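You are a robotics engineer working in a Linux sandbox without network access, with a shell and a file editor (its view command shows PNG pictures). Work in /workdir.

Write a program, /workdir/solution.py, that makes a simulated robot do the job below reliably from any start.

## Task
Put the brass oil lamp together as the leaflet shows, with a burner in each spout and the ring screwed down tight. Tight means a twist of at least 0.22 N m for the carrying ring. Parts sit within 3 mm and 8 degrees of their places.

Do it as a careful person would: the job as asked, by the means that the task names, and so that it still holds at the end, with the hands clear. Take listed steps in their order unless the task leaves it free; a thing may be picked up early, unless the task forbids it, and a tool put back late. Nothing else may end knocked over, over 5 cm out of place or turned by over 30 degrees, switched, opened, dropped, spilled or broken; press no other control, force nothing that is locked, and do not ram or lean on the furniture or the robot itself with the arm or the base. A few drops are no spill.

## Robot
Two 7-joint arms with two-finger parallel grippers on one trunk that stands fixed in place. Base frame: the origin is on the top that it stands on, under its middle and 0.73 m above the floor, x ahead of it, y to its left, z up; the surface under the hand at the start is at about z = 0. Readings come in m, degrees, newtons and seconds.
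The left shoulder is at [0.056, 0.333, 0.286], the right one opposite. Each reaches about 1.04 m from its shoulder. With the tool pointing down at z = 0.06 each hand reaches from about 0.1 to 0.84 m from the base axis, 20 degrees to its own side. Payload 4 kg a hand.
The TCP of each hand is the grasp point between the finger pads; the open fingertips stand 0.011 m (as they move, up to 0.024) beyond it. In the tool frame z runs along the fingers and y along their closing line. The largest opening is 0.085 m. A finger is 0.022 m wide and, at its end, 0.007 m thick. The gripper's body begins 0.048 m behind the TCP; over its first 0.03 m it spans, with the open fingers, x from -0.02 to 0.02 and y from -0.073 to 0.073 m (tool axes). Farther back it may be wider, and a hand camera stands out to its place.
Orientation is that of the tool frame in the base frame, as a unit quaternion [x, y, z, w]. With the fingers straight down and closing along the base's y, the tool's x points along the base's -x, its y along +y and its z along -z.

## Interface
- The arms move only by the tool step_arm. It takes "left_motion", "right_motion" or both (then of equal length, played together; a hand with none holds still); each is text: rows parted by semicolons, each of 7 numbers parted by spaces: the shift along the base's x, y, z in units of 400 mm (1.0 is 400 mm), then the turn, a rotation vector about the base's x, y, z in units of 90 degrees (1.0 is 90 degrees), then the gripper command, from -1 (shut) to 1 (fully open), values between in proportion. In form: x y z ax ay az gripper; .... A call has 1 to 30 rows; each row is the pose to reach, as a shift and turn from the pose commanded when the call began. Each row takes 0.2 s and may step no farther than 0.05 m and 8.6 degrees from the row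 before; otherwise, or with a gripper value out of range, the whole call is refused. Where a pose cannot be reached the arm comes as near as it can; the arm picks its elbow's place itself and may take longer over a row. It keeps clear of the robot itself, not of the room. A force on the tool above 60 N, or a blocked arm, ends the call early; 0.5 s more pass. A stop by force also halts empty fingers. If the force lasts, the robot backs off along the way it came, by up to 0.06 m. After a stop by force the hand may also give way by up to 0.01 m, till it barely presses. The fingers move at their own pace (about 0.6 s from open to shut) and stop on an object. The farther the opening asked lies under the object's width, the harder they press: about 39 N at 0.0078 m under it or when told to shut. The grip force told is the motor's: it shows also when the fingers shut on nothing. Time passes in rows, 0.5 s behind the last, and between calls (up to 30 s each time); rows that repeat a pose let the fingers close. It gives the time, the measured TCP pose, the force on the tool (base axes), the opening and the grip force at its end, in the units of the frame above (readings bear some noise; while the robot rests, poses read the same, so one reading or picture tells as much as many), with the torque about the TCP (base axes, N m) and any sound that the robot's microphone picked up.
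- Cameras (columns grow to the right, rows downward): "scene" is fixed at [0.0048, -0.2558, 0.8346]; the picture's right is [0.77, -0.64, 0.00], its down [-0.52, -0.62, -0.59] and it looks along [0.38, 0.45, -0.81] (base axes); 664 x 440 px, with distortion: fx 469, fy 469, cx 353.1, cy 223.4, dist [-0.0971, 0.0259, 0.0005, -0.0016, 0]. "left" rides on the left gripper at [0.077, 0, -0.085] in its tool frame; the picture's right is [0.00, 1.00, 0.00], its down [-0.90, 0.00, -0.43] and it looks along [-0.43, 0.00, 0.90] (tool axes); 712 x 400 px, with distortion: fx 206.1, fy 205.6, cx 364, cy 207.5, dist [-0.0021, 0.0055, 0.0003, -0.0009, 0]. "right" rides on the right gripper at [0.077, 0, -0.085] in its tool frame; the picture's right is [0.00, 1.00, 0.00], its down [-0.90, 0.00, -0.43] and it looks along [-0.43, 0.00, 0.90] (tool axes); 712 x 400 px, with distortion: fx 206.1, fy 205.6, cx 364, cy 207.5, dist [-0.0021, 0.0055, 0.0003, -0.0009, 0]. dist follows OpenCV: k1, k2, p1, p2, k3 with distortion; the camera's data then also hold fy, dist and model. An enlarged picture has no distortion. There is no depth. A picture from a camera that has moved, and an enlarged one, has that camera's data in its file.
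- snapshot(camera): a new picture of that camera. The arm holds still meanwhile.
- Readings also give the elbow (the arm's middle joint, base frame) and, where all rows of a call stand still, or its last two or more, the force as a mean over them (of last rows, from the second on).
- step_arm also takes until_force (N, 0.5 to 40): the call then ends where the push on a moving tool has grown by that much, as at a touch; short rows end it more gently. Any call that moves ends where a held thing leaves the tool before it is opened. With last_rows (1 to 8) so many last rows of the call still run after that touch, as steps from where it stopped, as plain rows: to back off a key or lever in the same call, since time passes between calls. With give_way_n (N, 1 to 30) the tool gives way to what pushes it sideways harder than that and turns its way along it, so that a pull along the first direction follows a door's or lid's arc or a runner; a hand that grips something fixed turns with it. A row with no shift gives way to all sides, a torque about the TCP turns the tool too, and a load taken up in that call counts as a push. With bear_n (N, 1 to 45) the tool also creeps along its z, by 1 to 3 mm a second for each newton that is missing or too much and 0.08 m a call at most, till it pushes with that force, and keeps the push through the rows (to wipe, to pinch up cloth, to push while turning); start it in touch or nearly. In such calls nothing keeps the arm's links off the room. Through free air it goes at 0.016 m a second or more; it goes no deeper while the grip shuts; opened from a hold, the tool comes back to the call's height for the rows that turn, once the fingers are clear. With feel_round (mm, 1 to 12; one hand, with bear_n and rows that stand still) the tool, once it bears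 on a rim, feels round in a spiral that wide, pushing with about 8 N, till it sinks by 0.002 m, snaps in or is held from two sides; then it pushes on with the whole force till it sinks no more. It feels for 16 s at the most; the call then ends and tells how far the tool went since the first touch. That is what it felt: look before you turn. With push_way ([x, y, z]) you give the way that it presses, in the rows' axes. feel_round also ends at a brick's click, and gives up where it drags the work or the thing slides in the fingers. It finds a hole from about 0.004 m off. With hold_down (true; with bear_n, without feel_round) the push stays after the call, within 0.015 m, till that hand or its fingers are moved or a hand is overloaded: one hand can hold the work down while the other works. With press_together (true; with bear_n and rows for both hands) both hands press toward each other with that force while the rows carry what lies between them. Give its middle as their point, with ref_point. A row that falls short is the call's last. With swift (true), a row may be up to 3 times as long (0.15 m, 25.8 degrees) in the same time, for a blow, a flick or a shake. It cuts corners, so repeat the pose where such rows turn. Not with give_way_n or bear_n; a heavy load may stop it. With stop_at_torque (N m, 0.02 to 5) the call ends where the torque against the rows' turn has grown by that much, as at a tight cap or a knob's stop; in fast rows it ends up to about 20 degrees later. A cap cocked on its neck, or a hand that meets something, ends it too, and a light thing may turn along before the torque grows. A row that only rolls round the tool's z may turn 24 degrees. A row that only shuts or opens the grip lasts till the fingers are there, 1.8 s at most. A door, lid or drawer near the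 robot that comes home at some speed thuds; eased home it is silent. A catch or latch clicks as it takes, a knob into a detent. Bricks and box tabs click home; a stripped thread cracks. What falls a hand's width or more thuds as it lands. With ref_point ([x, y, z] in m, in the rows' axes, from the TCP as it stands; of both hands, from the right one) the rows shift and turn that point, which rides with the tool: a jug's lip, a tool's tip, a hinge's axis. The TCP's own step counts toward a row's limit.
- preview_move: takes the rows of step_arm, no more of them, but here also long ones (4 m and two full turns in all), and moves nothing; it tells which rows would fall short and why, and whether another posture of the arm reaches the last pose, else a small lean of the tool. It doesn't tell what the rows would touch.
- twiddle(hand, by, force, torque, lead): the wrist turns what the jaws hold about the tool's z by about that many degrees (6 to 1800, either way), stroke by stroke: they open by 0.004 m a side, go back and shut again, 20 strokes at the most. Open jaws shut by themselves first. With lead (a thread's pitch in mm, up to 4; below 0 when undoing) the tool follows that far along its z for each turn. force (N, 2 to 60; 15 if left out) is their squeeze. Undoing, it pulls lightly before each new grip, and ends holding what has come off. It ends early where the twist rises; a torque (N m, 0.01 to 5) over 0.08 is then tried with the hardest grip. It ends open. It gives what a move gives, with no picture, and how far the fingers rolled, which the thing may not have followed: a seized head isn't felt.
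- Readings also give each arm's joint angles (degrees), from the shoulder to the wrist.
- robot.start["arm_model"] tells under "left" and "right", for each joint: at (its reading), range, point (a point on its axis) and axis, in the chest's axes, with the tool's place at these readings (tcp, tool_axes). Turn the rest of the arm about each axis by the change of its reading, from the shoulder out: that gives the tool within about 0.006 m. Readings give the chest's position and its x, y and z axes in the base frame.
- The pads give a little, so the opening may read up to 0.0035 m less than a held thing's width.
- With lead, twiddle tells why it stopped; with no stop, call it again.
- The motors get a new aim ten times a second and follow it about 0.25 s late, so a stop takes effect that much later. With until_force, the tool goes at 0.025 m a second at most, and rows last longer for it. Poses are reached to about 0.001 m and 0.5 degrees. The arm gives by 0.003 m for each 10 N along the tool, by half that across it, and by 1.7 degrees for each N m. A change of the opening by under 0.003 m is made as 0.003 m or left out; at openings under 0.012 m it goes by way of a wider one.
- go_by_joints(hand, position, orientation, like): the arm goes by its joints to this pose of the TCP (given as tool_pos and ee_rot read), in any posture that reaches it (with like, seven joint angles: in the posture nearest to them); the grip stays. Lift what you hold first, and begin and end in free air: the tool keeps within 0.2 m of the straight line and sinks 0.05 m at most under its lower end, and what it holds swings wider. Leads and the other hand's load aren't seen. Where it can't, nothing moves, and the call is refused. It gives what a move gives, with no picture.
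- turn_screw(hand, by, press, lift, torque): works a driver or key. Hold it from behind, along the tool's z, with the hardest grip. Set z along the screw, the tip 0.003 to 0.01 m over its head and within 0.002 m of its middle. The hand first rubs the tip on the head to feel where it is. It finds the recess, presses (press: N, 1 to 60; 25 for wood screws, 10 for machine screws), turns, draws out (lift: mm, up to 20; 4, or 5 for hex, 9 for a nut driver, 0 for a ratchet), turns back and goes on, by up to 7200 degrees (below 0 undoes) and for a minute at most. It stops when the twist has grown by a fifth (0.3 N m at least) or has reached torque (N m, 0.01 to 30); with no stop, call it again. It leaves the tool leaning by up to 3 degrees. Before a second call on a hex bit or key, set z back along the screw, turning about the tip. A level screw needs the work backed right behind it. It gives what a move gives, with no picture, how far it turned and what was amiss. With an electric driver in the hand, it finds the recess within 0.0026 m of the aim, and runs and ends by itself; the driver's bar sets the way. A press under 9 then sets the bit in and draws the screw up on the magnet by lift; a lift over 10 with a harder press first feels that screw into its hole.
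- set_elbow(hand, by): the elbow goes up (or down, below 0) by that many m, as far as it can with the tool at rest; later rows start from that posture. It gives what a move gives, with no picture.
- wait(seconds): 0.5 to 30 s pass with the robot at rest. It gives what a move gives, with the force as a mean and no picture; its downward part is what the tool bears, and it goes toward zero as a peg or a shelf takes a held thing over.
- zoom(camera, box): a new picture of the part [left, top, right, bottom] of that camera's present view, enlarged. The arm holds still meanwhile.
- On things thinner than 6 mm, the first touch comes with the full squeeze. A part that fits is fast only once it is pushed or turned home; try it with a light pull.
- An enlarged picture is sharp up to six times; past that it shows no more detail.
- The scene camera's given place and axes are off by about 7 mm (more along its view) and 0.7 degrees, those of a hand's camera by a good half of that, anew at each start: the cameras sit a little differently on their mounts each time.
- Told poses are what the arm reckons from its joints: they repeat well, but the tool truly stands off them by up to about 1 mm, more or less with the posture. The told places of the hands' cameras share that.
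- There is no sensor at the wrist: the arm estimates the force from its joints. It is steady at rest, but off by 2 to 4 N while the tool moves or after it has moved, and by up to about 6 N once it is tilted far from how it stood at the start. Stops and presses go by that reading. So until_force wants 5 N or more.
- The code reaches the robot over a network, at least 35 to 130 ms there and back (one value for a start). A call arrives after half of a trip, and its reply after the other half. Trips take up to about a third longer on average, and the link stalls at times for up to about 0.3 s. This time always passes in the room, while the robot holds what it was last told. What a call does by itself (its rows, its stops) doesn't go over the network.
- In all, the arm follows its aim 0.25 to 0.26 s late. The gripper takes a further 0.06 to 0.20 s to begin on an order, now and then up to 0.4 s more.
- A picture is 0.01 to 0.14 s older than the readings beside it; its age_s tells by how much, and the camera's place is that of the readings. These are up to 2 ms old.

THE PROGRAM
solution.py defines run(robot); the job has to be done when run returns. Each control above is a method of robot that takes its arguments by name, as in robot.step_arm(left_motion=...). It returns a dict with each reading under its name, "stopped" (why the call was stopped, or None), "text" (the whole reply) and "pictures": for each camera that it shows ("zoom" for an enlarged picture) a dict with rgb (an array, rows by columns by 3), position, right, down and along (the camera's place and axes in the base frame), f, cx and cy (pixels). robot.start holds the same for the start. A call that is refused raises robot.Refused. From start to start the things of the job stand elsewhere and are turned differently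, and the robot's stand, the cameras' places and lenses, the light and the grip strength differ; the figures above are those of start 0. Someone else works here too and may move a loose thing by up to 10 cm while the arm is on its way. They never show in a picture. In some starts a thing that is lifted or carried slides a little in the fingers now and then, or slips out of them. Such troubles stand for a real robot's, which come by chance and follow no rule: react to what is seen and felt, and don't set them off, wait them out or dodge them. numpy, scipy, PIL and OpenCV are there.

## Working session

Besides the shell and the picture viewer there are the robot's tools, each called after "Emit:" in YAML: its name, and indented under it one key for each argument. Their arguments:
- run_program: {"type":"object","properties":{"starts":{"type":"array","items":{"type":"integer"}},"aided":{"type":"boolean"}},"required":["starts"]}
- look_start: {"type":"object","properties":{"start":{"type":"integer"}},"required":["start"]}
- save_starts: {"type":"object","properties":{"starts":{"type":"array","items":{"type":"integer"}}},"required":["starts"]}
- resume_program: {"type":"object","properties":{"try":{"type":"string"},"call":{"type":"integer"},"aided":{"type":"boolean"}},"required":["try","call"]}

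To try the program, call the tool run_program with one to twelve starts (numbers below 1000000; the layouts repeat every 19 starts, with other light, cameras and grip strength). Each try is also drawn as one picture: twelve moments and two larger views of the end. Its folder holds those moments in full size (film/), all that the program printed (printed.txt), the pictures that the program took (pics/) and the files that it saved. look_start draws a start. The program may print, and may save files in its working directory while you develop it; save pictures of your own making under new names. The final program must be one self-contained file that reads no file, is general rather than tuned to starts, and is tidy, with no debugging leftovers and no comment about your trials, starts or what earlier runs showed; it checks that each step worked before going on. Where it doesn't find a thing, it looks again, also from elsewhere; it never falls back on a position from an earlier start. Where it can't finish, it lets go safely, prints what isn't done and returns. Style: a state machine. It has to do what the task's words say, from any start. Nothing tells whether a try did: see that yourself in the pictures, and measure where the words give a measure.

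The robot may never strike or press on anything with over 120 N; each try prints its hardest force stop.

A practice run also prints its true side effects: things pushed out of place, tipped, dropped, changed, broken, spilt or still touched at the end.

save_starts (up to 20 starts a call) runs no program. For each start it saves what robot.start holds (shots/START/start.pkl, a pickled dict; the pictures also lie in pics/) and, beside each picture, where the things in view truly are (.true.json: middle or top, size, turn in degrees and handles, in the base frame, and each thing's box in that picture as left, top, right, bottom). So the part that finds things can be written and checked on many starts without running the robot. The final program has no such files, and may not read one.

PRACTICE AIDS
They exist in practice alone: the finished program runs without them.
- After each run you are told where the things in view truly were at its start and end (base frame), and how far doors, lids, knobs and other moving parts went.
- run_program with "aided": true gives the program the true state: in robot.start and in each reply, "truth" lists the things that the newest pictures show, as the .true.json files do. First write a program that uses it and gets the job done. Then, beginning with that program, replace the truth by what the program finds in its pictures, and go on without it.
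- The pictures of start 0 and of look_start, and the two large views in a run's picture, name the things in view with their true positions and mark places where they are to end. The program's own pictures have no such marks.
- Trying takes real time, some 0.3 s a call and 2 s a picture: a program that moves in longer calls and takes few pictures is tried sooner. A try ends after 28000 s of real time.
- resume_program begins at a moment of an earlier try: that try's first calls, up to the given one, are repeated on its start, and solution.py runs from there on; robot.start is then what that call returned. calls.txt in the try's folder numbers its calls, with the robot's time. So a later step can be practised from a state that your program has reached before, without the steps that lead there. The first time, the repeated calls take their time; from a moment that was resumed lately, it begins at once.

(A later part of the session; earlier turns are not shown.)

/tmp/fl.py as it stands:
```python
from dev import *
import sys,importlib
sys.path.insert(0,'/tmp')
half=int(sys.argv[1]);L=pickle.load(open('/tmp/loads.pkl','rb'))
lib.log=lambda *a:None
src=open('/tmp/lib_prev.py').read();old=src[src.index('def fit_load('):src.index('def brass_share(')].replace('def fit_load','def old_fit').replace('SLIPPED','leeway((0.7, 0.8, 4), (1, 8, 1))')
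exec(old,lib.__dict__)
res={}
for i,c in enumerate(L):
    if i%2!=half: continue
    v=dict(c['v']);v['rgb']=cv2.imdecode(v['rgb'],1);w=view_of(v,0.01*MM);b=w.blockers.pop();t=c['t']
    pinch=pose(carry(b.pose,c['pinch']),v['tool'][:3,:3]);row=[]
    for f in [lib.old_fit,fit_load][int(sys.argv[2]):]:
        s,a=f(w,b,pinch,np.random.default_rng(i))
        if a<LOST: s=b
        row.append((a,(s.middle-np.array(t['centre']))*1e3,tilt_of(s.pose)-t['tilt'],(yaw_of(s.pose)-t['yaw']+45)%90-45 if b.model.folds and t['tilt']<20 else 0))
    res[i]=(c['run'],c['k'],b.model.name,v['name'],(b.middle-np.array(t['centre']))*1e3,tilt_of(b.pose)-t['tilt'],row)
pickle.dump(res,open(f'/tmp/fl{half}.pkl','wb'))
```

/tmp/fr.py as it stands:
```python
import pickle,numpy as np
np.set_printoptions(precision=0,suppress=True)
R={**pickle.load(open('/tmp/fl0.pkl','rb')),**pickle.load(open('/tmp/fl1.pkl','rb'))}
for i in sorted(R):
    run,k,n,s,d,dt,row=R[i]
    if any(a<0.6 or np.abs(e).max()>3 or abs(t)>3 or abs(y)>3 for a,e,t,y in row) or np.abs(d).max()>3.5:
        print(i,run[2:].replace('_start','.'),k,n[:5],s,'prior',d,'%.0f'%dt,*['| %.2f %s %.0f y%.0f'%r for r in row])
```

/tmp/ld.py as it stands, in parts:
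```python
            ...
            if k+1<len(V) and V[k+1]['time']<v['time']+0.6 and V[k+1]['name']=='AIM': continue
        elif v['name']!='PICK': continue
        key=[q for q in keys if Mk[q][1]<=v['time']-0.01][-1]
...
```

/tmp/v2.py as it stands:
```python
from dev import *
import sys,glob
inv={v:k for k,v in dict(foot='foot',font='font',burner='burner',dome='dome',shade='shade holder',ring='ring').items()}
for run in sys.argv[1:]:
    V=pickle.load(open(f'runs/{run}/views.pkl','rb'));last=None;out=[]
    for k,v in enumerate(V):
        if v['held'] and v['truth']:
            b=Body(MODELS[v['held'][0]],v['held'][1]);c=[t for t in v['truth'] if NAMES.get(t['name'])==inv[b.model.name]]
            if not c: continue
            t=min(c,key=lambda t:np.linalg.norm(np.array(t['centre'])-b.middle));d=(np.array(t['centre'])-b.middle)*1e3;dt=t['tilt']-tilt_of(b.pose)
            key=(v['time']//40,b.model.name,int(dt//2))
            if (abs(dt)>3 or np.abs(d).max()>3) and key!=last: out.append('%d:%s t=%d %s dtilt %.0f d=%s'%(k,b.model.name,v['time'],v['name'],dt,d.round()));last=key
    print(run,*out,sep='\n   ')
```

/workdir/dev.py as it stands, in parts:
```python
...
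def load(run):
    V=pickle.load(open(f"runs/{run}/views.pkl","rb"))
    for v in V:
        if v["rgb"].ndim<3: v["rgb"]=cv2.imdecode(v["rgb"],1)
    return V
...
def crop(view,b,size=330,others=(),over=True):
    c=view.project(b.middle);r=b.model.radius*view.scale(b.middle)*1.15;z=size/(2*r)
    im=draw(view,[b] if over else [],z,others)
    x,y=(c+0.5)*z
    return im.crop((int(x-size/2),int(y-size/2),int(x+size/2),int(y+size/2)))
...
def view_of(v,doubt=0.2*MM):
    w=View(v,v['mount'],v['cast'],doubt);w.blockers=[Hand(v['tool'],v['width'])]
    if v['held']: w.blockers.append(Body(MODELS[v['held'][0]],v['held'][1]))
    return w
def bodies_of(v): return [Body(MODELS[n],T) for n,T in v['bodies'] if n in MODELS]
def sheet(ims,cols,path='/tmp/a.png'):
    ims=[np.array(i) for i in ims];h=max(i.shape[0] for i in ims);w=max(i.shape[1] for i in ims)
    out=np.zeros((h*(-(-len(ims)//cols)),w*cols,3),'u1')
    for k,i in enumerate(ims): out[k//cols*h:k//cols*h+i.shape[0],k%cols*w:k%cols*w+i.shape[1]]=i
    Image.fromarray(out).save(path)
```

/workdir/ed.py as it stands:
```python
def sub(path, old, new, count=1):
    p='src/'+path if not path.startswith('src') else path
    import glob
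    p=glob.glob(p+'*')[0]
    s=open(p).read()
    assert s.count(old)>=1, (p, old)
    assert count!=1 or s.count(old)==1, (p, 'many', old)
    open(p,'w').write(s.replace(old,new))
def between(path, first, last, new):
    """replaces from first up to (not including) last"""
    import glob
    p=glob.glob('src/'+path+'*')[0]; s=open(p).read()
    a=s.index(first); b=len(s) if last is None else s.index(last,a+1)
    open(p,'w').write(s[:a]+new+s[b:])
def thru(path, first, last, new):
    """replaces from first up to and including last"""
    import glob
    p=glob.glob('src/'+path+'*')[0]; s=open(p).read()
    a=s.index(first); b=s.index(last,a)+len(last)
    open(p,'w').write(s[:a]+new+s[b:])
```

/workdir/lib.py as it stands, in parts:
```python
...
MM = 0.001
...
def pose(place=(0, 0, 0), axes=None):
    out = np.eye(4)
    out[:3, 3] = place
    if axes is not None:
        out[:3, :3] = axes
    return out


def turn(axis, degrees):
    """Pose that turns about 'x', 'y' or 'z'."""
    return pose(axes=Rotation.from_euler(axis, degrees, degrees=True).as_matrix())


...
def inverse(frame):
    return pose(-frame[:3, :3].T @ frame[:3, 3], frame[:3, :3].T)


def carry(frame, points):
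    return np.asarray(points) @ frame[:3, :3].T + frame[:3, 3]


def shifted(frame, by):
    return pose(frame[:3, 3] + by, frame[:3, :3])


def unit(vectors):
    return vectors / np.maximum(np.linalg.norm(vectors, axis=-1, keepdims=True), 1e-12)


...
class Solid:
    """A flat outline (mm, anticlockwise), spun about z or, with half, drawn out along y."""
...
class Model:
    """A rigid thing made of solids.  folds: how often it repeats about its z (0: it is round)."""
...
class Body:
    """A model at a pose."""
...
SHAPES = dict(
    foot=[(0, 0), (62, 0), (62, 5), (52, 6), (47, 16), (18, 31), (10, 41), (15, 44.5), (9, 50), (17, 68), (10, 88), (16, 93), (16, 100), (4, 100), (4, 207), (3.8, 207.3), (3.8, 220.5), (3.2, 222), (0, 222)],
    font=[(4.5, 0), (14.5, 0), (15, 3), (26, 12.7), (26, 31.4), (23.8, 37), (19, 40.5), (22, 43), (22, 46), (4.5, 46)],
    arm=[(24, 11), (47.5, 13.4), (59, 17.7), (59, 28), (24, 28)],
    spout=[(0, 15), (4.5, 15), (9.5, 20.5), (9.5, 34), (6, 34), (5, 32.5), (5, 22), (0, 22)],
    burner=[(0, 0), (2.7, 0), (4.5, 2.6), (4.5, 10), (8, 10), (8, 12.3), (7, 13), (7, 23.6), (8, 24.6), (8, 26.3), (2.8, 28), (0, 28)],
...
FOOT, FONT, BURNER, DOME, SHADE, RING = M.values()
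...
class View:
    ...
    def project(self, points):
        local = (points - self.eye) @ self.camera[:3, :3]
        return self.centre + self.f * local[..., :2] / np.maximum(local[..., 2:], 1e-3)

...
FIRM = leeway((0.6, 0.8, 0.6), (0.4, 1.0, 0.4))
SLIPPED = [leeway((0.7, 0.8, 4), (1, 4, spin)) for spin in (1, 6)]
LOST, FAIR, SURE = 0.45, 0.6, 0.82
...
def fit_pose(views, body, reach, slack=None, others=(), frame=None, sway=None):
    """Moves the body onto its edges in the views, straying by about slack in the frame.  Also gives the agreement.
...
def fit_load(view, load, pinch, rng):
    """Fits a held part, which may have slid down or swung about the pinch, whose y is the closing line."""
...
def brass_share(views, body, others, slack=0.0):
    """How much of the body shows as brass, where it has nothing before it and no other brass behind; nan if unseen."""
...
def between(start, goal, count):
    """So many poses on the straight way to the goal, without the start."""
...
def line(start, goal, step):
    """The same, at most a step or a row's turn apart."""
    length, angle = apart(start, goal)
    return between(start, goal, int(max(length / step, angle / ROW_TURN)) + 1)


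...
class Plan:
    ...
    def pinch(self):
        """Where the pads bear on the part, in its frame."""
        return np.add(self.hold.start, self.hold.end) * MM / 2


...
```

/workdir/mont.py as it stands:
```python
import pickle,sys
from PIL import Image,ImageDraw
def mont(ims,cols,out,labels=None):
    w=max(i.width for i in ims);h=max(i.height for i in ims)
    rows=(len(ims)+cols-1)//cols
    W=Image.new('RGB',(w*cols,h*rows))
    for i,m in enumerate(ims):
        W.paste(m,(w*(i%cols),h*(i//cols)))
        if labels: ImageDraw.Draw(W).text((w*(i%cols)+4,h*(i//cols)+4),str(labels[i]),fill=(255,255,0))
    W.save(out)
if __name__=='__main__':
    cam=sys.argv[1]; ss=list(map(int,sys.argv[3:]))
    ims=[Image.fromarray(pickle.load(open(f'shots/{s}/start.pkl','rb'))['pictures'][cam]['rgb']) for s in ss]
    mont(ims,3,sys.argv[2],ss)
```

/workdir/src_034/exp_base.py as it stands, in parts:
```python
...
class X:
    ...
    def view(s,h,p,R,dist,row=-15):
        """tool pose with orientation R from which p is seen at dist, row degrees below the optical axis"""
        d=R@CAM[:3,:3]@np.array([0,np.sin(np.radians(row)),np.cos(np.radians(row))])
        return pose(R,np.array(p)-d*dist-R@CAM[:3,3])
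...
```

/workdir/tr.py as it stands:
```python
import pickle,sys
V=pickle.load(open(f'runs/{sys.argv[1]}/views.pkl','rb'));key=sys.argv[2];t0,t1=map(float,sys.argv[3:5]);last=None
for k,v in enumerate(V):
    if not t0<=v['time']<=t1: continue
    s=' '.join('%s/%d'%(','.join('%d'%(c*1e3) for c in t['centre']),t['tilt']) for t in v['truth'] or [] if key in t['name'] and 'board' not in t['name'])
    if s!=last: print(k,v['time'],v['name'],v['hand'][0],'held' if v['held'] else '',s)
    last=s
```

```bash
cd /workdir; cp -r src src_037; sed 's/np.float64//g; s/  */ /g' runs/037_start34/log.txt | awk '/inspect dome/{p=1} p' | grep -v -E "on lamp\?|== PLAN" | head -64 | cut -c1-160; python3 tr.py 037_start34 dome 0 700 | tail -22
```

```text
 514.4 471 282 inspect dome [(0.92)] [447.11 200.54 17.08] 106.1
 514.4 473 282 grip dome 24 cost 2.0 left gap [3.86 6. ] [-62. 1. 6. -1. 59. 191.] cover 0.95
 514.4 473 282 plan dome True left 2.0 [ 392.15 -122.85 146.48] 0
 514.4 473 282 == PICK
 520.7 476 284 travel left 9 0 0.4 [ -2. 47. 30. 114. -64. 73. -16.] miss 1 None
 520.7 477 285 refit dome 0.94 0.92 [ 0.13 0. -0.11] 3.2 deg
 522.7 479 287 refit dome 0.92 0.92 [-0. -0.05 0. ] 4.9 deg
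 526.1 481 289 at grip [ 0.08 -0.36 0.43] mm [-0.2 -0.14 -0.06] deg [-0.3 0.3 -0.5]
 527.3 482 290 shut 0.0221 24.8 [-0.3 0.4 -0.1] [ 0.01 -0.36 0.36] mm [-0.2 -0.14 -0.06] deg
 529.6 486 292 in hand dome 0.98 [-0.07 -0.02 -0.03] mm [-0.05 0.61 -0.09] deg 0.0221
 529.6 486 292 == AIM
 529.6 486 292 seat cost 1.5 [ 392.15 -122.85 146.48]
 538.6 497 294 travel left 34 0 0.0 [ 19. 35. -6. 94. -64. 70. 124.] miss 1 None
 546.9 509 300 lost foot 0.0
 546.9 509 300 TROUBLE the foot is not where it was
 546.9 509 300 == RECOVER
 549.3 512 301 == SURVEY
 554.1 519 302 travel left 18 0 0.1 [10. -8. 5. 93. 0. 94. -4.] miss 4 None
 557.2 525 307 travel left 8 0 0.1 [ 26. 11. -11. 74. 2. 96. -36.] miss 1 None
 562.9 536 312 travel left 20 0 0.0 [-19. 9. 38. 85. -6. 88. 12.] miss 4 None
 566.5 540 314 travel right 7 0 0.1 [-0. -8. -4. 93. -0. 94. -3.] miss 1 None
 569.1 546 319 travel right 5 0 0.1 [ 18. 11. -21. 74. 4. 95. -39.] miss 1 None
 572.5 553 324 travel right 5 0 0.1 [ -5. 19. -7. 87. -11. 95. -32.] miss 1 None
 580.0 561 327 travel right 28 0 0.6 [ 58. 36. -35. 86. 56. 96. 47.] miss 2 None
 582.9 566 329 travel right 7 0 1.5 [ 42. -8. -51. 132. 45. 63. 63.] miss 4 None
 582.9 567 330 refit foot 0.97 0.96 [ 0.17 0.01 -0.12] 0.1 deg
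 582.9 567 330 lamp [ 0.17 0.01 -0.12] 0.0 deg
 582.9 568 330 == AIM
 592.6 579 332 travel right 33 0 0.0 [-28. 8. 27. 85. -4. 88. 10.] miss 2 None
 592.6 579 332 seat cost 1.6 [ 392.32 -122.84 146.36]
 601.1 588 334 travel left 33 0 0.1 [ 17. 44. -12. 78. -52. 81. 121.] miss 1 None
 609.8 598 340 lost foot 0.0
 609.8 598 340 TROUBLE the foot is not where it was
 609.8 598 340 == RECOVER
 612.0 600 341 == SURVEY
 617.0 605 342 travel left 19 0 0.1 [15. -8. 7. 93. 1. 95. -8.] miss 3 None
 619.9 610 347 travel left 7 0 0.1 [ 28. 8. -7. 78. 1. 95. -35.] miss 1 None
 622.4 614 352 stopped: stopped in row 8 (left hand): the held thing left the tool; the commanded pose is now the measured one [339.72 317.31 403.98] [-0.8 1.2 
 622.4 614 352 TROUBLE a part slipped out of the left hand
 622.4 614 352 == RECOVER
 623.4 615 353 == SURVEY
 625.3 616 354 travel left 3 0 0.1 [ 24. -10. 31. 94. 5. 95. 6.] miss 17 None
 628.2 620 359 travel left 7 0 0.1 [ 40. 8. 3. 78. -0. 95. -37.] miss 3 None
 632.4 624 364 travel left 13 0 0.1 [-6. 11. 55. 85. -9. 88. 16.] miss 3 None
 635.8 626 366 travel right 6 0 0.1 [-8. -8. 6. 93. 1. 95. 14.] miss 1 None
 638.8 630 371 travel right 7 0 0.1 [ 18. 9. -25. 76. 4. 95. -42.] miss 1 None
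 642.9 635 376 travel right 9 0 0.0 [ -8. 4. -4. 106. -21. 84. -52.] miss 1 None
 645.4 637 378 travel right 6 0 0.0 [ 7. 34. -7. 63. -20. 91. -72.] miss 2 None
 647.5 639 380 jump right [ 9.5 10.3 -2.1 74.3 0.1 95. -71.8] [ 50.77 34.2 13.74 38.72 -8.05 107.68 78.2 ]
 658.2 646 382 travel right 6 0 1.9 [ 74. 50. 22. 52. 23. 101. 64.] miss 2 None
 658.2 648 383 refit foot 0.93 0.97 [-0.15 -0.11 0.47] 0.1 deg
 658.2 648 383 lamp [-0.15 -0.11 0.47] 0.0 deg
 658.2 649 383 found dome None None
 658.2 649 383 == CHOOSE
 658.2 649 383 TROUBLE no dome is to be seen
 658.2 649 383 == RECOVER
 664.3 653 385 == SURVEY
 670.5 657 386 travel right 25 0 0.2 [ 39. -13. 30. 96. 6. 96. -9.] miss 1 None
 673.0 661 391 travel right 5 0 0.2 [ 41. 12. 24. 74. -5. 96. -18.] miss 1 None
 676.9 666 396 travel right 11 0 0.1 [ -1. 12. 63. 85. -11. 89. 19.] miss 4 None
 680.5 669 398 travel left 7 0 0.1 [ 25. -11. 20. 95. 4. 96. -4.] miss 1 None
 683.0 673 403 travel left 5 0 0.2 [ 32. 11. 11. 73. -2. 96. -21.] miss 1 None
 687.5 680 408 travel left 10 0 0.0 [ 25. 21. 16. 104. -47. 81. -50.] miss 2 None
 690.9 683 410 travel left 10 0 0.1 [ 21. 53. 6. 45. -49. 94. -76.] miss 1 None
0 19.4 SURVEY l  447,200,16/106
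96 529.6 PICK l held 447,201,51/106
97 541.1 AIM l held 342,-23,264/5
98 544.5 AIM l held 491,-173,264/5
99 546.9 AIM l held 392,-122,264/5
100 554.1 SURVEY l held 310,312,396/57
101 557.2 SURVEY l held 371,110,396/57
102 566.5 SURVEY r  294,615,355/51
107 603.6 AIM l held 491,-172,254/15
108 607.2 AIM l held 317,-23,255/15
109 609.8 AIM l held 392,-123,254/15
110 617.0 SURVEY l held 300,297,391/46
111 619.9 SURVEY l held 350,123,391/46
112 625.3 SURVEY l  651,8,-714/106
```

```bash
cd /workdir && sed 's/np.float64//g; s/  */ /g' runs/037_start35/log.txt | grep -B12 -A1 "TROUBLE" | cut -c1-160; python3 tr.py 037_start35 "" 0 0; grep -h "  grip " runs/037_*/log.txt | wc -l; for r in runs/037_*; do echo $r $(grep " shut " $r/log.txt | awk '{print $6}' | sort -n | sed -n '4p') wig: $(grep -h "wiggle" $r/log.txt | awk '{print $5}') aims: $(grep -c "== AIM" $r/log.txt) $(grep -c "== PICK" $r/log.txt); done; PYTHONPATH=$PYTHONPATH:/workdir python3 /tmp/v2.py $(ls runs | grep 037_) | cut -c1-90;  cat > /tmp/a.py <<'E'
from dev import *
V=load('037_start34')
ks=[96,97,98,99,109]
import glob
F=sorted(glob.glob('runs/037_start34/film/*'));print(F)
sheet([cv2.resize(V[k]['rgb'],(534,300)) for k in ks]+[cv2.resize(np.array(Image.open(F[8]).convert('RGB')),(534,300))],3)
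E
PYTHONPATH=$PYTHONPATH:/workdir python3 /tmp/a.py
```

```text
 119.1 115 63 travel left 8 2 0.0 [ 6. 20. -21. 113. -4. 71. -25.] miss 2 None
 119.1 116 64 inspect font [(0.94)] [240.82 92.47 39.19] 0.2
 119.1 116 64 == PLAN
 119.1 118 64 grip font 52 cost 0.9 left gap [3.95 6. ] [-28. 1. 9. -1. 101. 174.] cover 0.92
 119.1 118 64 plan font True left 0.9 [ 329.63 -110.1 99.53] 0
 119.1 118 64 == PICK
 131.0 124 68 travel left 26 5 0.7 [ 7. 44. -43. 105. 11. 63. 131.] miss 1 None
 131.0 126 69 refit font 0.90 0.93 [ 0.44 -0.01 -0.12] 0.1 deg
 133.3 128 71 refit font 0.86 0.90 [ 0.13 0.01 -0.06] 0.1 deg
 137.3 130 73 at grip [ 0.59 -0.15 0.96] mm [ 0.02 -0.26 -0.18] deg [ 0.5 -1. 2.5]
 138.7 132 74 shut 0.0504 36.6 [-0.8 -1. 1.9] [ 0.41 -0.23 0.64] mm [-0.22 -0.14 -0.12] deg
 141.2 135 75 stopped: stopped in row 9 (left hand): the held thing left the tool; the commanded pose is now the measured one [246.2 92.13 84.16] [-0.8 -1.1 1.3
 141.2 135 75 TROUBLE a part slipped out of the left hand
 141.2 135 75 == RECOVER
211
runs/037_start24 38.7 wig: 1 0 0 1 11 12 failed 4 failed aims: 12 10
runs/037_start26 32.6 wig: 3 aims: 10 10
runs/037_start28 23.7 wig: 3 3 1 aims: 11 11
runs/037_start32 20.8 wig: 2 25 0 aims: 11 11
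runs/037_start33 32.5 wig: 1 0 2 aims: 11 11
runs/037_start34 24.8 wig: 2 5 aims: 7 6
runs/037_start35 36.6 wig: 1 5 aims: 9 10
runs/037_start37 35.8 wig: 1 1 17 3 0 5 3 aims: 10 10
037_start24
   23:font t=139 AIM dtilt 2 d=[ 0.  0. -4.]
   39:burner t=219 AIM dtilt 1 d=[ 1.  1. -3.]
   42:burner t=229 AIM dtilt -0 d=[ 0.  1. -4.]
   147:ring t=783 AIM dtilt -0 d=[ 0.  1. -7.]
   151:ring t=794 INSERT dtilt 1 d=[ 1.  1. -6.]
   152:ring t=811 INSERT dtilt -0 d=[ 1.  1. -6.]
   153:ring t=856 AIM dtilt 1 d=[ 3.  2. -5.]
   157:ring t=867 INSERT dtilt -0 d=[ 2.  1. -5.]
   159:ring t=921 AIM dtilt -0 d=[ 2.  1. -4.]
037_start26
037_start28
037_start32
   83:burner t=454 AIM dtilt 1 d=[-3. -1.  2.]
   118:shade holder t=671 AIM dtilt 4 d=[-0. -1.  4.]
   122:shade holder t=684 INSERT dtilt 1 d=[ 2. -1.  4.]
037_start33
037_start34
   22:font t=124 AIM dtilt 2 d=[ 0. -0. -6.]
   23:font t=126 AIM dtilt 3 d=[-0. -1. -6.]
   97:dome t=541 AIM dtilt 5 d=[-0. -0. -4.]
   100:dome t=554 SURVEY dtilt -4 d=[-3. -0. -2.]
   107:dome t=603 AIM dtilt 15 d=[ -1.   0. -13.]
   110:dome t=617 SURVEY dtilt -15 d=[-11.  -0.  -7.]
037_start35
   120:dome t=697 AIM dtilt 1 d=[-1. -0. -4.]
   157:ring t=929 AIM dtilt 1 d=[-1. -0. -4.]
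   159:ring t=935 AIM dtilt -0 d=[-1. -1. -3.]
037_start37
['runs/037_start34/film/00_0s.png', 'runs/037_start34/film/01_39s.png', 'runs/037_start34/film/02_62s.png', 'runs/037_start34/film/03_111s.png', 'runs/037_start34/film/04_144s.png', 'runs/037_start34/film/05_218s.png', 'runs/037_start34/film/06_284s.png', 'runs/037_start34/film/07_403s.png', 'runs/037_start34/film/08_501s.png', 'runs/037_start34/film/09_691s.png', 'runs/037_start34/film/10_815s.png', 'runs/037_start34/film/11_916s.png']
```

View /tmp/a.png

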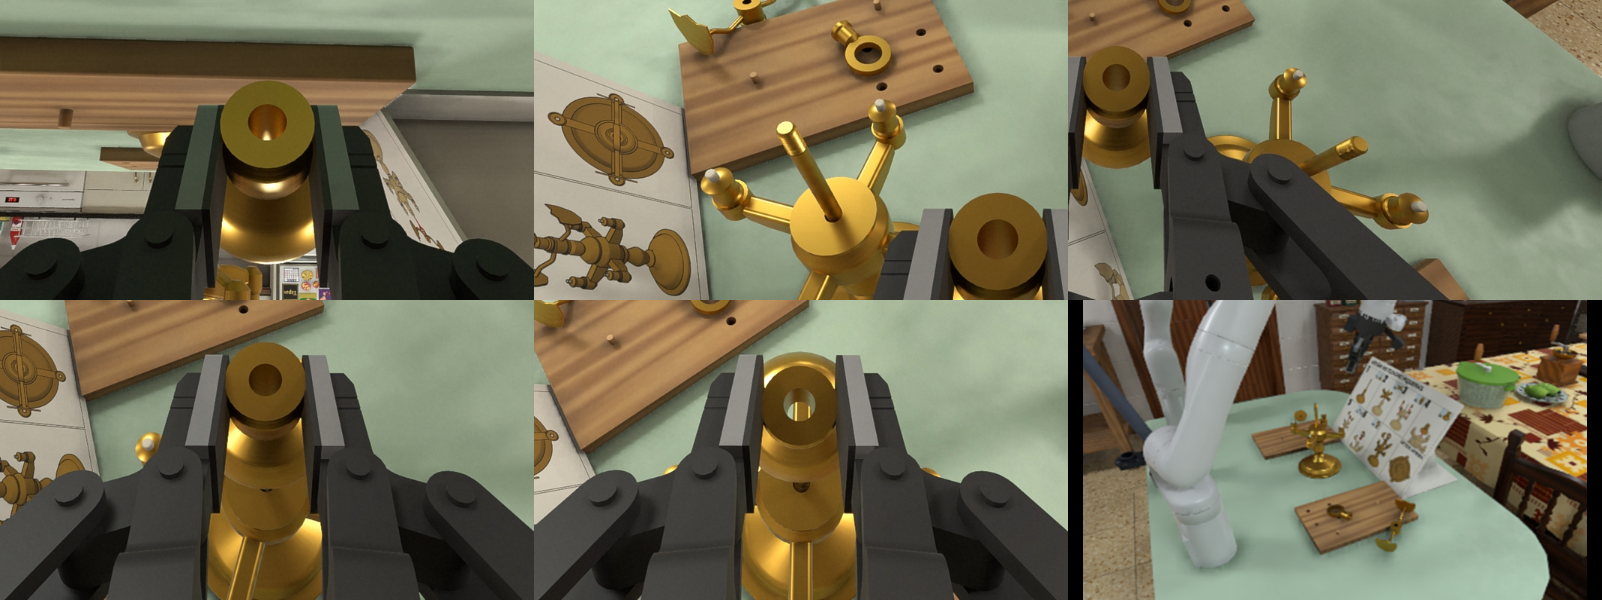

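```bash
cd /workdir && export PYTHONPATH=$PYTHONPATH:/workdir && sed -i "s/03\[34\]_/03[47]_/; s/elif v\['name'\]!='PICK': continue/elif v['name'] not in ('PICK','INSERT'): continue/" /tmp/ld.py && python3 /tmp/ld.py && cp lib.py /tmp/lib_prev.py && sed -i "s/.replace('SLIPPED','leeway((0.7, 0.8, 4), (1, 8, 1))')//" /tmp/fl.py && cat > /tmp/e2.py <<'E'
from ed import *
between('m3','def fit_load(','def brass_share(','''def fit_load(view, load, pinch, rng):
    """Fits a held part, which may have slid down or swung about the pinch, whose y is the closing line."""
    seen, agrees = fit_pose([view], load, 2 * MM, FIRM, frame=pinch)
    frame, angular = pinch @ turn("y", np.degrees(np.arctan2(-pinch[2, 0], -pinch[2, 2]))), bool(load.model.folds)
    slides = [pose((0, 0, depth * MM)) for depth in (3, 6, 9, 12)]
    swings = [pose((rng.normal() * MM, 0, spread * rng.uniform(-3, 16) * MM)) @ turn("y", spread ** 3 * rng.normal() * 18)
              @ turn("z", rng.normal() * 6 * angular) for spread in np.linspace(0.3, 1, 30)]
    best, merit = (seen, agrees), agrees
    for slip, enough in [(slide, 0.97) for slide in slides] + [(swing, 0.85) for swing in swings]:
        if merit > enough:
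            break
        guess = Body(load.model, frame @ slip @ inverse(frame) @ load.pose)
        slid, better = fit_pose([view], guess, 3 * MM, SLIPPED[angular], frame=frame)
        before, after = (carry(body.pose, load.model.sparse) for body in (seen, slid))
        shown = np.linalg.norm(np.cross(after - before, unit(before - view.eye)), axis=1).max()
        swing = np.degrees(np.arccos(np.clip(seen.pose[:3, 2] @ slid.pose[:3, 2], -1, 1)))
        doubt = 0 if shown < 1.5 * MM else 0.25 * (1 - agrees) + 0.01 * max(swing - 5, 0) + 0.002 * shown / MM
        if better - doubt > merit and (better > FAIR or not doubt):
            best, merit = (slid if doubt else seen, better), better - doubt
    return best


''')
E
python3 /tmp/e2.py && ./mk.sh; time (OMP_NUM_THREADS=1 python3 /tmp/fl.py 0 0 & OMP_NUM_THREADS=1 python3 /tmp/fl.py 1 0; wait); python3 /tmp/fr.py | sed 's/  */ /g; s/\[ /[/g; s/\. / /g; s/\.\]/]/g'
```

```text
385
3 4.0 39 burne AIM prior [2 1 -11] -29 | 0.86 [1 1 -12] -28 y0 | 0.86 [1 1 -12] -28 y0
4 4.0 44 burne AIM prior [2 1 -11] -36 | 0.88 [2 1 -11] -37 y0 | 0.88 [2 1 -11] -37 y0
27 4.10 37 burne PICK prior [0 -1 3] 4 | 0.91 [-1 -0 2] 3 y0 | 0.88 [-1 -0 2] 3 y0
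34 4.10 84 burne AIM prior [0 -1 5] 0 | 0.91 [0 0 5] 1 y0 | 0.99 [0 0 5] 1 y0
35 4.10 96 burne AIM prior [1 -2 8] -2 | 1.00 [0 -1 4] 1 y0 | 1.00 [0 -1 4] 1 y0
39 4.10 118 shade AIM prior [-1 -2 4] 0 | 0.87 [-1 -2 1] 1 y-0 | 0.87 [-1 -2 0] 0 y-0
40 4.10 131 shade PICK prior [1 0 11] 0 | 0.82 [-0 -1 0] 0 y0 | 0.85 [3 1 -4] 6 y0
99 4.6 100 dome AIM prior [2 -1 6] -2 | 0.99 [3 -2 5] -1 y0 | 0.99 [3 -2 5] -1 y0
109 4.6 168 ring AIM prior [-0 0 8] -5 | 0.93 [-2 -0 2] -2 y1 | 0.93 [-2 -0 2] -2 y1
151 4.9 25 font AIM prior [-0 -1 6] -1 | 0.95 [-0 -0 1] -0 y-0 | 0.95 [-0 -1 1] 0 y-0
152 4.9 36 font AIM prior [2 0 18] -0 | 0.95 [1 0 1] 0 y-0 | 0.95 [1 0 1] -0 y-0
161 4.9 92 burne AIM prior [-1 -0 5] -1 | 0.89 [-0 1 3] -1 y0 | 0.82 [-0 1 3] -1 y0
175 7.24 24 font AIM prior [-0 -0 4] -2 | 0.90 [0 -0 3] -1 y-0 | 0.93 [0 -0 0] -1 y-0
201 7.24 150 ring AIM prior [-1 -1 6] 0 | 0.88 [-2 -2 6] 1 y-0 | 0.94 [-2 -2 3] 2 y0
202 7.24 151 ring INSERT prior [-1 -1 6] -1 | 0.89 [-2 -1 5] -1 y-0 | 0.89 [-2 -1 5] -1 y-0
203 7.24 152 ring INSERT prior [-1 -1 6] 0 | 0.88 [-2 -2 5] 2 y0 | 0.80 [-2 -2 6] 0 y-0
204 7.24 156 ring AIM prior [-2 -2 5] -1 | 0.90 [-2 -2 5] -1 y0 | 0.94 [-1 -2 2] 1 y0
205 7.24 157 ring INSERT prior [-2 -1 5] 0 | 0.88 [-2 -1 5] 0 y0 | 0.91 [-2 -1 5] 0 y0
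206 7.24 158 ring INSERT prior [-2 -2 5] 0 | 0.86 [-2 -2 5] 0 y0 | 0.86 [-2 -2 5] 0 y0
207 7.24 162 ring AIM prior [-2 -2 4] 0 | 0.88 [-2 -2 4] 0 y-0 | 0.91 [-2 -2 4] 0 y-0
269 7.32 81 burne PICK prior [2 0 -2] 1 | 0.81 [3 0 -2] 1 y0 | 0.79 [3 0 -2] 1 y0
275 7.32 112 shade PICK prior [1 0 -1] 0 | 0.88 [-2 1 -9] 4 y0 | 0.80 [1 1 -1] 0 y0
277 7.32 117 shade INSERT prior [0 1 -1] 0 | 0.88 [-1 1 -3] 4 y1 | 0.88 [-1 1 -3] 4 y1
278 7.32 121 shade AIM prior [0 2 -3] -4 | 0.89 [0 1 -3] -3 y-0 | 0.89 [0 1 -3] -3 y-0
279 7.32 122 shade INSERT prior [-2 1 -4] -1 | 0.93 [-1 1 -4] -1 y-0 | 0.94 [-1 1 -4] -1 y-0
280 7.32 123 shade INSERT prior [-1 2 -4] -0 | 0.93 [1 1 -1] 0 y-0 | 0.93 [1 1 -1] 0 y-0
317 7.34 25 font AIM prior [0 -0 6] -3 | 0.94 [-0 -0 0] -2 y0 | 0.94 [-0 -0 0] -2 y0
331 7.34 109 dome AIM prior [0 1 13] -15 | 0.12 [0 1 13] -15 y0 | 0.63 [-0 -1 -3] -2 y0
344 7.35 121 dome AIM prior [1 0 4] -1 | 0.85 [2 -0 2] 0 y0 | 0.85 [2 -0 2] 0 y0
real	2m27.227s
user	4m41.875s
sys	0m0.212s
```

```bash
cd /workdir && export PYTHONPATH=$PYTHONPATH:/workdir && cat > /tmp/a.py <<'E'
from dev import *
lib.log=lambda *a:None
L=pickle.load(open('/tmp/loads.pkl','rb'));ims=[]
for i in (201,202,109,40,275,99):
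    c=L[i];v=dict(c['v']);v['rgb']=cv2.imdecode(v['rgb'],1);w=view_of(v,0.01*MM);b=w.blockers.pop()
    T=Body(b.model,shifted(b.pose,np.array(c['t']['centre'])-b.middle))
    if i in (201,202): ims.append(crop(w,b,400))
    ims.append(crop(w,T,400))
sheet(ims,4)
E
python3 /tmp/a.py; sed 's/np.float64//g; s/  */ /g' runs/037_start24/log.txt | awk '$1>=770 && $1<=945' | grep -v -E "travel|stopped: touch|refit" | cut -c1-120
```

```text
 789.4 800 449 lamp [ 0.01 0.22 -0.6 ] 0.0 deg
 789.4 801 450 in hand ring 0.90 [ 1.14 -0.26 0.76] mm [-0.07 1.02 -0.03] deg 0.008
 789.4 801 450 == INSERT
 794.9 813 453 lower -6.0 -> 17.8 [-0.11 0.38] [ 1.1 -1. 2.4] [ 0.14 0.1 -0.03]
 794.9 813 454 in hand ring 0.89 [0.29 0.21 0.3 ] mm [ 0.39 -0.11 0.15] deg 0.008
 807.4 846 467 wiggle 12 [-1.15 -2.51 -2.1 ] [0.4 1. 0.4]
 811.5 857 469 lower -6.0 -> 9.8 [-0.8 -0.93] [ 2.4 -0.4 1.3] [0.05 0.47 0.02]
 811.5 859 470 in hand ring 0.81 [ 0.17 -0.05 0.2 ] mm [-0.12 0.5 -0.05] deg 0.008
 850.0 949 509 wiggle failed
 852.6 955 511 == AIM
 852.6 955 511 seat cost 0.9 [319.61 95.34 210.41]
 863.2 971 518 lamp [-0.42 -0.46 -0.45] 0.0 deg
 863.2 972 519 in hand ring 0.88 [-0.06 0.06 0.12] mm [-0.3 -0.15 -0.11] deg 0.008
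 863.2 972 519 == INSERT
 867.2 980 521 lower -6.0 -> 16.6 [-0.56 -0.02] [1. 0.9 1.4] [-0.21 0.3 0.05]
 867.2 981 522 in hand ring 0.90 [-0.1 -0.09 0.06] mm [0.13 0.09 0.04] deg 0.008
 872.0 993 527 wiggle 4 [-0.9 0.1 -0.8] [2. 0.5 0.8]
 876.1 1003 529 lower -6.0 -> 9.7 [-1.27 -0.96] [ 0.4 -1.1 1.2] [ 0.07 0.15 -0.07]
 876.1 1004 530 in hand ring 0.87 [-0.15 -0.17 0.02] mm [-0.2 0.08 -0.06] deg 0.008
 914.5 1110 569 wiggle failed
 917.2 1116 571 == AIM
 917.2 1116 571 seat cost 0.8 [319.19 94.88 209.96]
 927.8 1131 578 lamp [-0.28 -0.53 0.3 ] 0.0 deg
 927.8 1132 579 in hand ring 0.89 [-0.02 0.46 0.12] mm [0.25 0.18 0.08] deg 0.008
 927.8 1132 579 == INSERT
 936.2 1149 583 lower -6.0 -> 9.4 [-0.91 0.53] [-0.5 1.2 1.3] [0.09 0.17 0.04]
 936.2 1149 583 == SCREW
 939.0 1157 584 turned 70 total 70 z 287.8 wrist -43 [0.1 1.1 9.7] [-0.17 0.28 0.05] 0.008
 939.0 1157 584 == SCREW
 942.9 1161 587 before [1.1 0. 0.9]
 944.4 1162 588 regrip [2.7 2.1 0.6]
```

View /tmp/a.png

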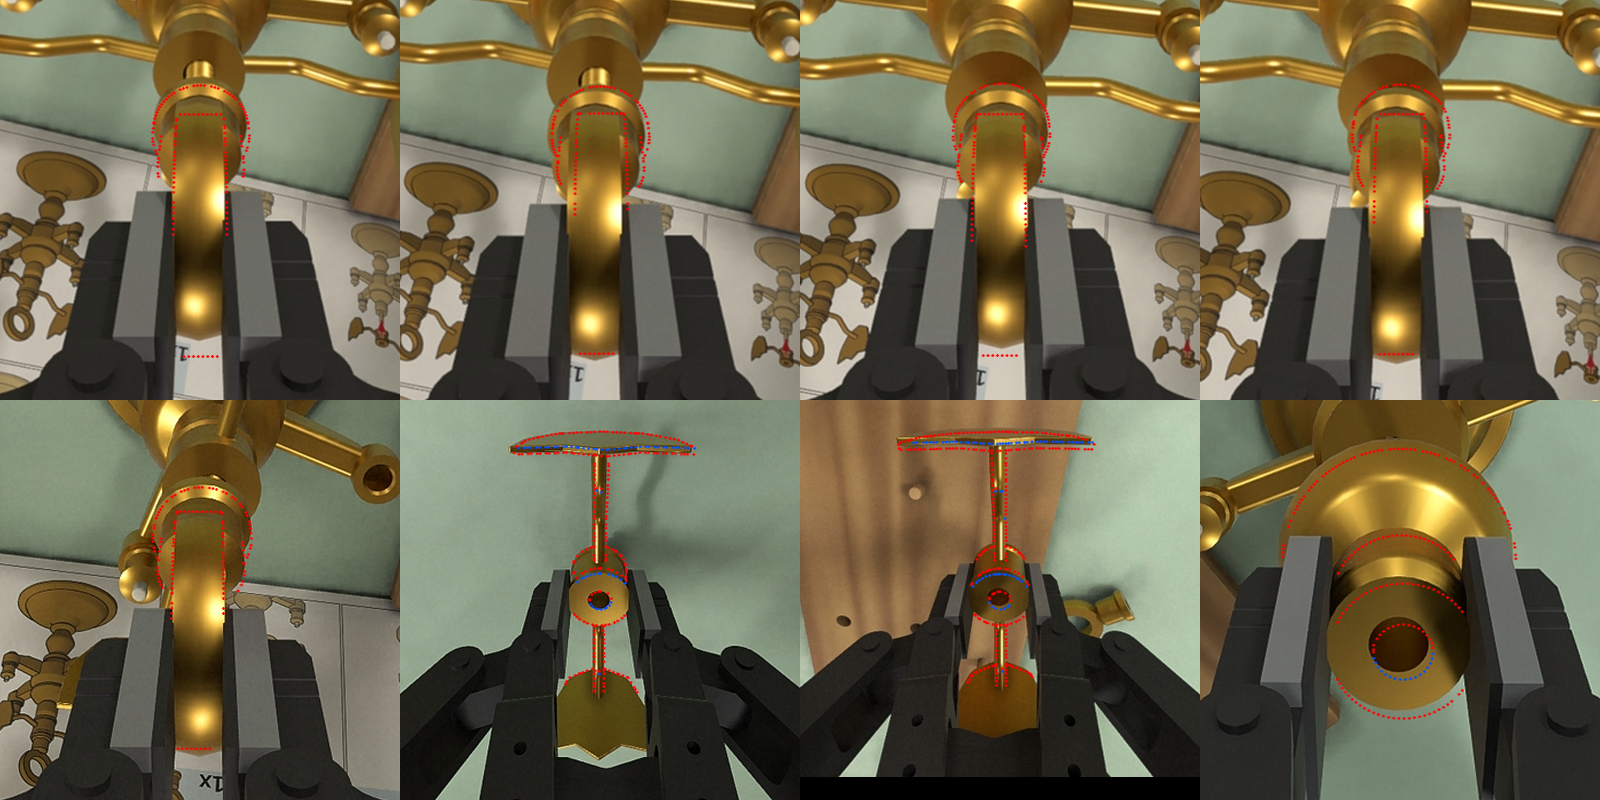

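```bash
cd /workdir && for f in runs/0[23]*/log.txt; do awk -v f=$f '/== /{st=$NF} / plan /{pl=$5" "$6} /TROUBLE.*(moved|not where)/{ $2="";$3=""; print substr(f,6,11), st, pl, $0}' $f; done | sed 's/  */ /g' | cut -c1-120; python3 - <<'E'
import pickle,glob,numpy as np
for d in sorted(glob.glob('/workdir/runs/03[347]_*')):
    try: V=pickle.load(open(d+'/views.pkl','rb'))
    except Exception: continue
    last={};held=None
    for v in V:
        for t in v['truth'] or []:
            n=t['name']
            if 'burner' in n and 'board' not in n: continue
            c=np.array(t['centre'])
            if n in last and np.linalg.norm((c-last[n][0])[:2])>0.012 and abs(c[2]-last[n][0][2])<0.02 and not v['held'] and not last[n][2] or (n in last and n in('lamp foot','lamp leaflet','pegged board','burner board') and np.linalg.norm(c-last[n][0])>0.008):
                print(d[14:],n,last[n][1],'->',v['time'],v['name'],((c-last[n][0])*1e3).round(),'dyaw',t.get('yaw',0)-last[n][3],bool(v['held']))
            last[n]=(c,v['time'],bool(v['held']),t.get('yaw',0))
E
```

```text
029_start3/ PICK burner True 313.5 TROUBLE the burner is not where it was
029_start3/ CHOOSE burner True 728.7 TROUBLE the ring has been moved
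030_start1/ CHOOSE font True 300.2 TROUBLE the burner has been moved
030_start1/ CHOOSE font True 354.2 TROUBLE the shade holder has been moved
030_start1/ CHOOSE font True 400.1 TROUBLE the shade holder has been moved
030_start1/ CHOOSE font True 457.6 TROUBLE the shade holder has been moved
030_start1/ CHOOSE font True 501.3 TROUBLE the shade holder has been moved
030_start1/ CHOOSE font True 547.8 TROUBLE the burner has been moved
030_start10 PICK burner True 281.0 TROUBLE the burner has been moved
030_start10 PICK burner True 343.0 TROUBLE the burner has been moved
030_start10 PICK burner True 404.7 TROUBLE the burner has been moved
030_start10 PICK burner True 466.5 TROUBLE the burner has been moved
030_start10 PICK burner True 584.9 TROUBLE the burner has been moved
030_start10 PICK burner True 745.0 TROUBLE the burner has been moved
030_start11 CHOOSE ring True 828.2 TROUBLE the burner has been moved
030_start11 CHOOSE burner False 1081.4 TROUBLE the burner is not where it was
030_start11 PICK burner True 1148.5 TROUBLE the burner is not where it was
030_start3/ CHOOSE burner False 257.0 TROUBLE the shade holder has been moved
030_start6/ CHOOSE burner False 251.7 TROUBLE the shade holder has been moved
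030_start7/ CHOOSE font True 162.9 TROUBLE the burner has been moved
030_start7/ CHOOSE font True 219.1 TROUBLE the burner has been moved
030_start7/ CHOOSE burner True 368.6 TROUBLE the burner has been moved
030_start7/ CHOOSE burner True 456.9 TROUBLE the burner has been moved
030_start7/ CHOOSE burner True 503.0 TROUBLE the burner has been moved
030_start7/ CHOOSE burner True 621.7 TROUBLE the burner has been moved
030_start8/ CHOOSE burner True 253.9 TROUBLE the shade holder has been moved
030_start8/ CHOOSE burner True 420.8 TROUBLE the shade holder has been moved
030_start8/ PICK dome True 571.0 TROUBLE the dome is not where it was
033_start11 PICK dome True 470.9 TROUBLE the dome is not where it was
034_start7/ RECOVER ring True 890.8 TROUBLE row 2 steps farther than a row can; nothing moved
034_start7/ RECOVER ring True 890.8 TROUBLE row 2 steps farther than a row can; nothing moved
034_start7/ RECOVER ring True 890.8 TROUBLE row 2 steps farther than a row can; nothing moved
034_start7/ RECOVER ring True 890.8 TROUBLE row 2 steps farther than a row can; nothing moved
037_start34 AIM dome True 546.9 TROUBLE the foot is not where it was
037_start34 AIM dome True 609.8 TROUBLE the foot is not where it was
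033_start11 font dome 468.7 -> 470.9 PICK [-22.  49.   0.] dyaw -1.0 False
033_start3 carrying ring 804.0 -> 821.8 SURVEY [ 3. 28.  0.] dyaw 9.0 False
034_start0 shade holder 214.7 -> 216.7 PICK [27. 14.  0.] dyaw 0.0 False
037_start35 lamp font 133.3 -> 153.6 SURVEY [27.  4.  0.] dyaw 13.0 False
```

```bash
cd /workdir && export PYTHONPATH=$PYTHONPATH:/workdir && cat > /tmp/a.py <<'E'
from dev import *
V=load('037_start24');ims=[]
for k,v in enumerate(V):
    if v['name']=='PICK' and not v['held']:
        w=view_of(v);bs=[b for b in bodies_of(v) if b.model is RING]
        if bs and np.linalg.norm(w.project(bs[0].middle)-w.size/2)<60: ims.append(crop(w,bs[0],500,over=False));last=(w,bs[0])
print(len(ims))
v=V[150];w=view_of(v);b=w.blockers.pop();ims=[ims[0],ims[1],crop(w,b,1500,over=False).crop((500,1000,1000,1500))]
sheet(ims,3)
E
python3 /tmp/a.py
```

```text
8
```

View /tmp/a.png

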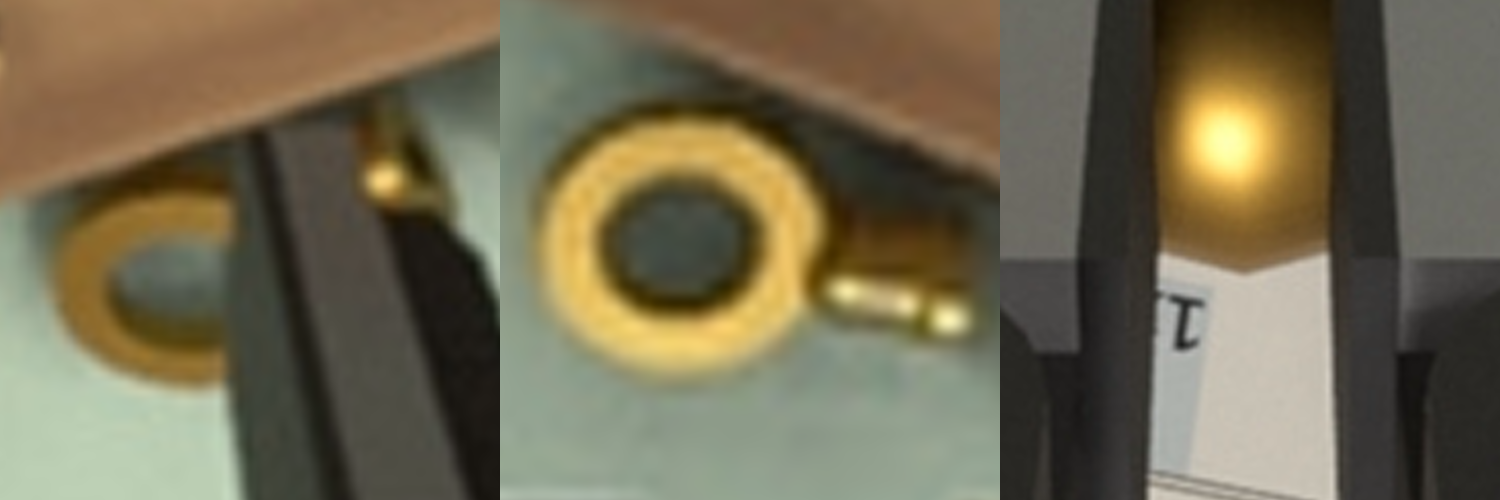

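```bash
cd /workdir && export PYTHONPATH=$PYTHONPATH:/workdir && cat > /tmp/a.py <<'E'
from dev import *
lib.log=lambda *a:None
L=[c for c in pickle.load(open('/tmp/loads.pkl','rb')) if c['v']['held'][0]=='ring' and c['v']['name']=='PICK']
W=[]
for c in L:
    v=dict(c['v']);v['rgb']=cv2.imdecode(v['rgb'],1);w=view_of(v,0.01*MM);b=w.blockers.pop();W.append((w,b))
print(len(W))
for inner,flat,ridge,mid in [(13,21,21,42),(13,20.8,22,42),(12,20.8,22,42),(12,20.3,21.5,42),(12,21.2,22.4,42),(12,20.8,22,41.5),(12,20.8,22,42.5),(12.5,20.8,22,42)]:
    s=dict(SHAPES,loop=[(13.2,-4),(flat,-4),(ridge,0),(flat,4),(13.2,4),(inner,0)],ringx=[(mid,0)])
    m=Model("ring", [Solid(s["socket"]), Solid(s["loop"], None, pose((0, 0, mid * MM)) @ turn("x", 90))], 2)
    a=[fit_pose([w],Body(m,b.pose),2*MM,FIRM)[1] for w,b in W];print(inner,flat,ridge,mid,'%.3f'%np.mean(a),'%.3f'%np.median(a))
E
python3 /tmp/a.py
```

```text
38
13 21 21 42 0.890 0.912
13 20.8 22 42 0.869 0.914
12 20.8 22 42 0.880 0.913
12 20.3 21.5 42 0.748 0.772
12 21.2 22.4 42 0.864 0.900
12 20.8 22 41.5 0.862 0.891
12 20.8 22 42.5 0.876 0.905
12.5 20.8 22 42 0.874 0.914
```

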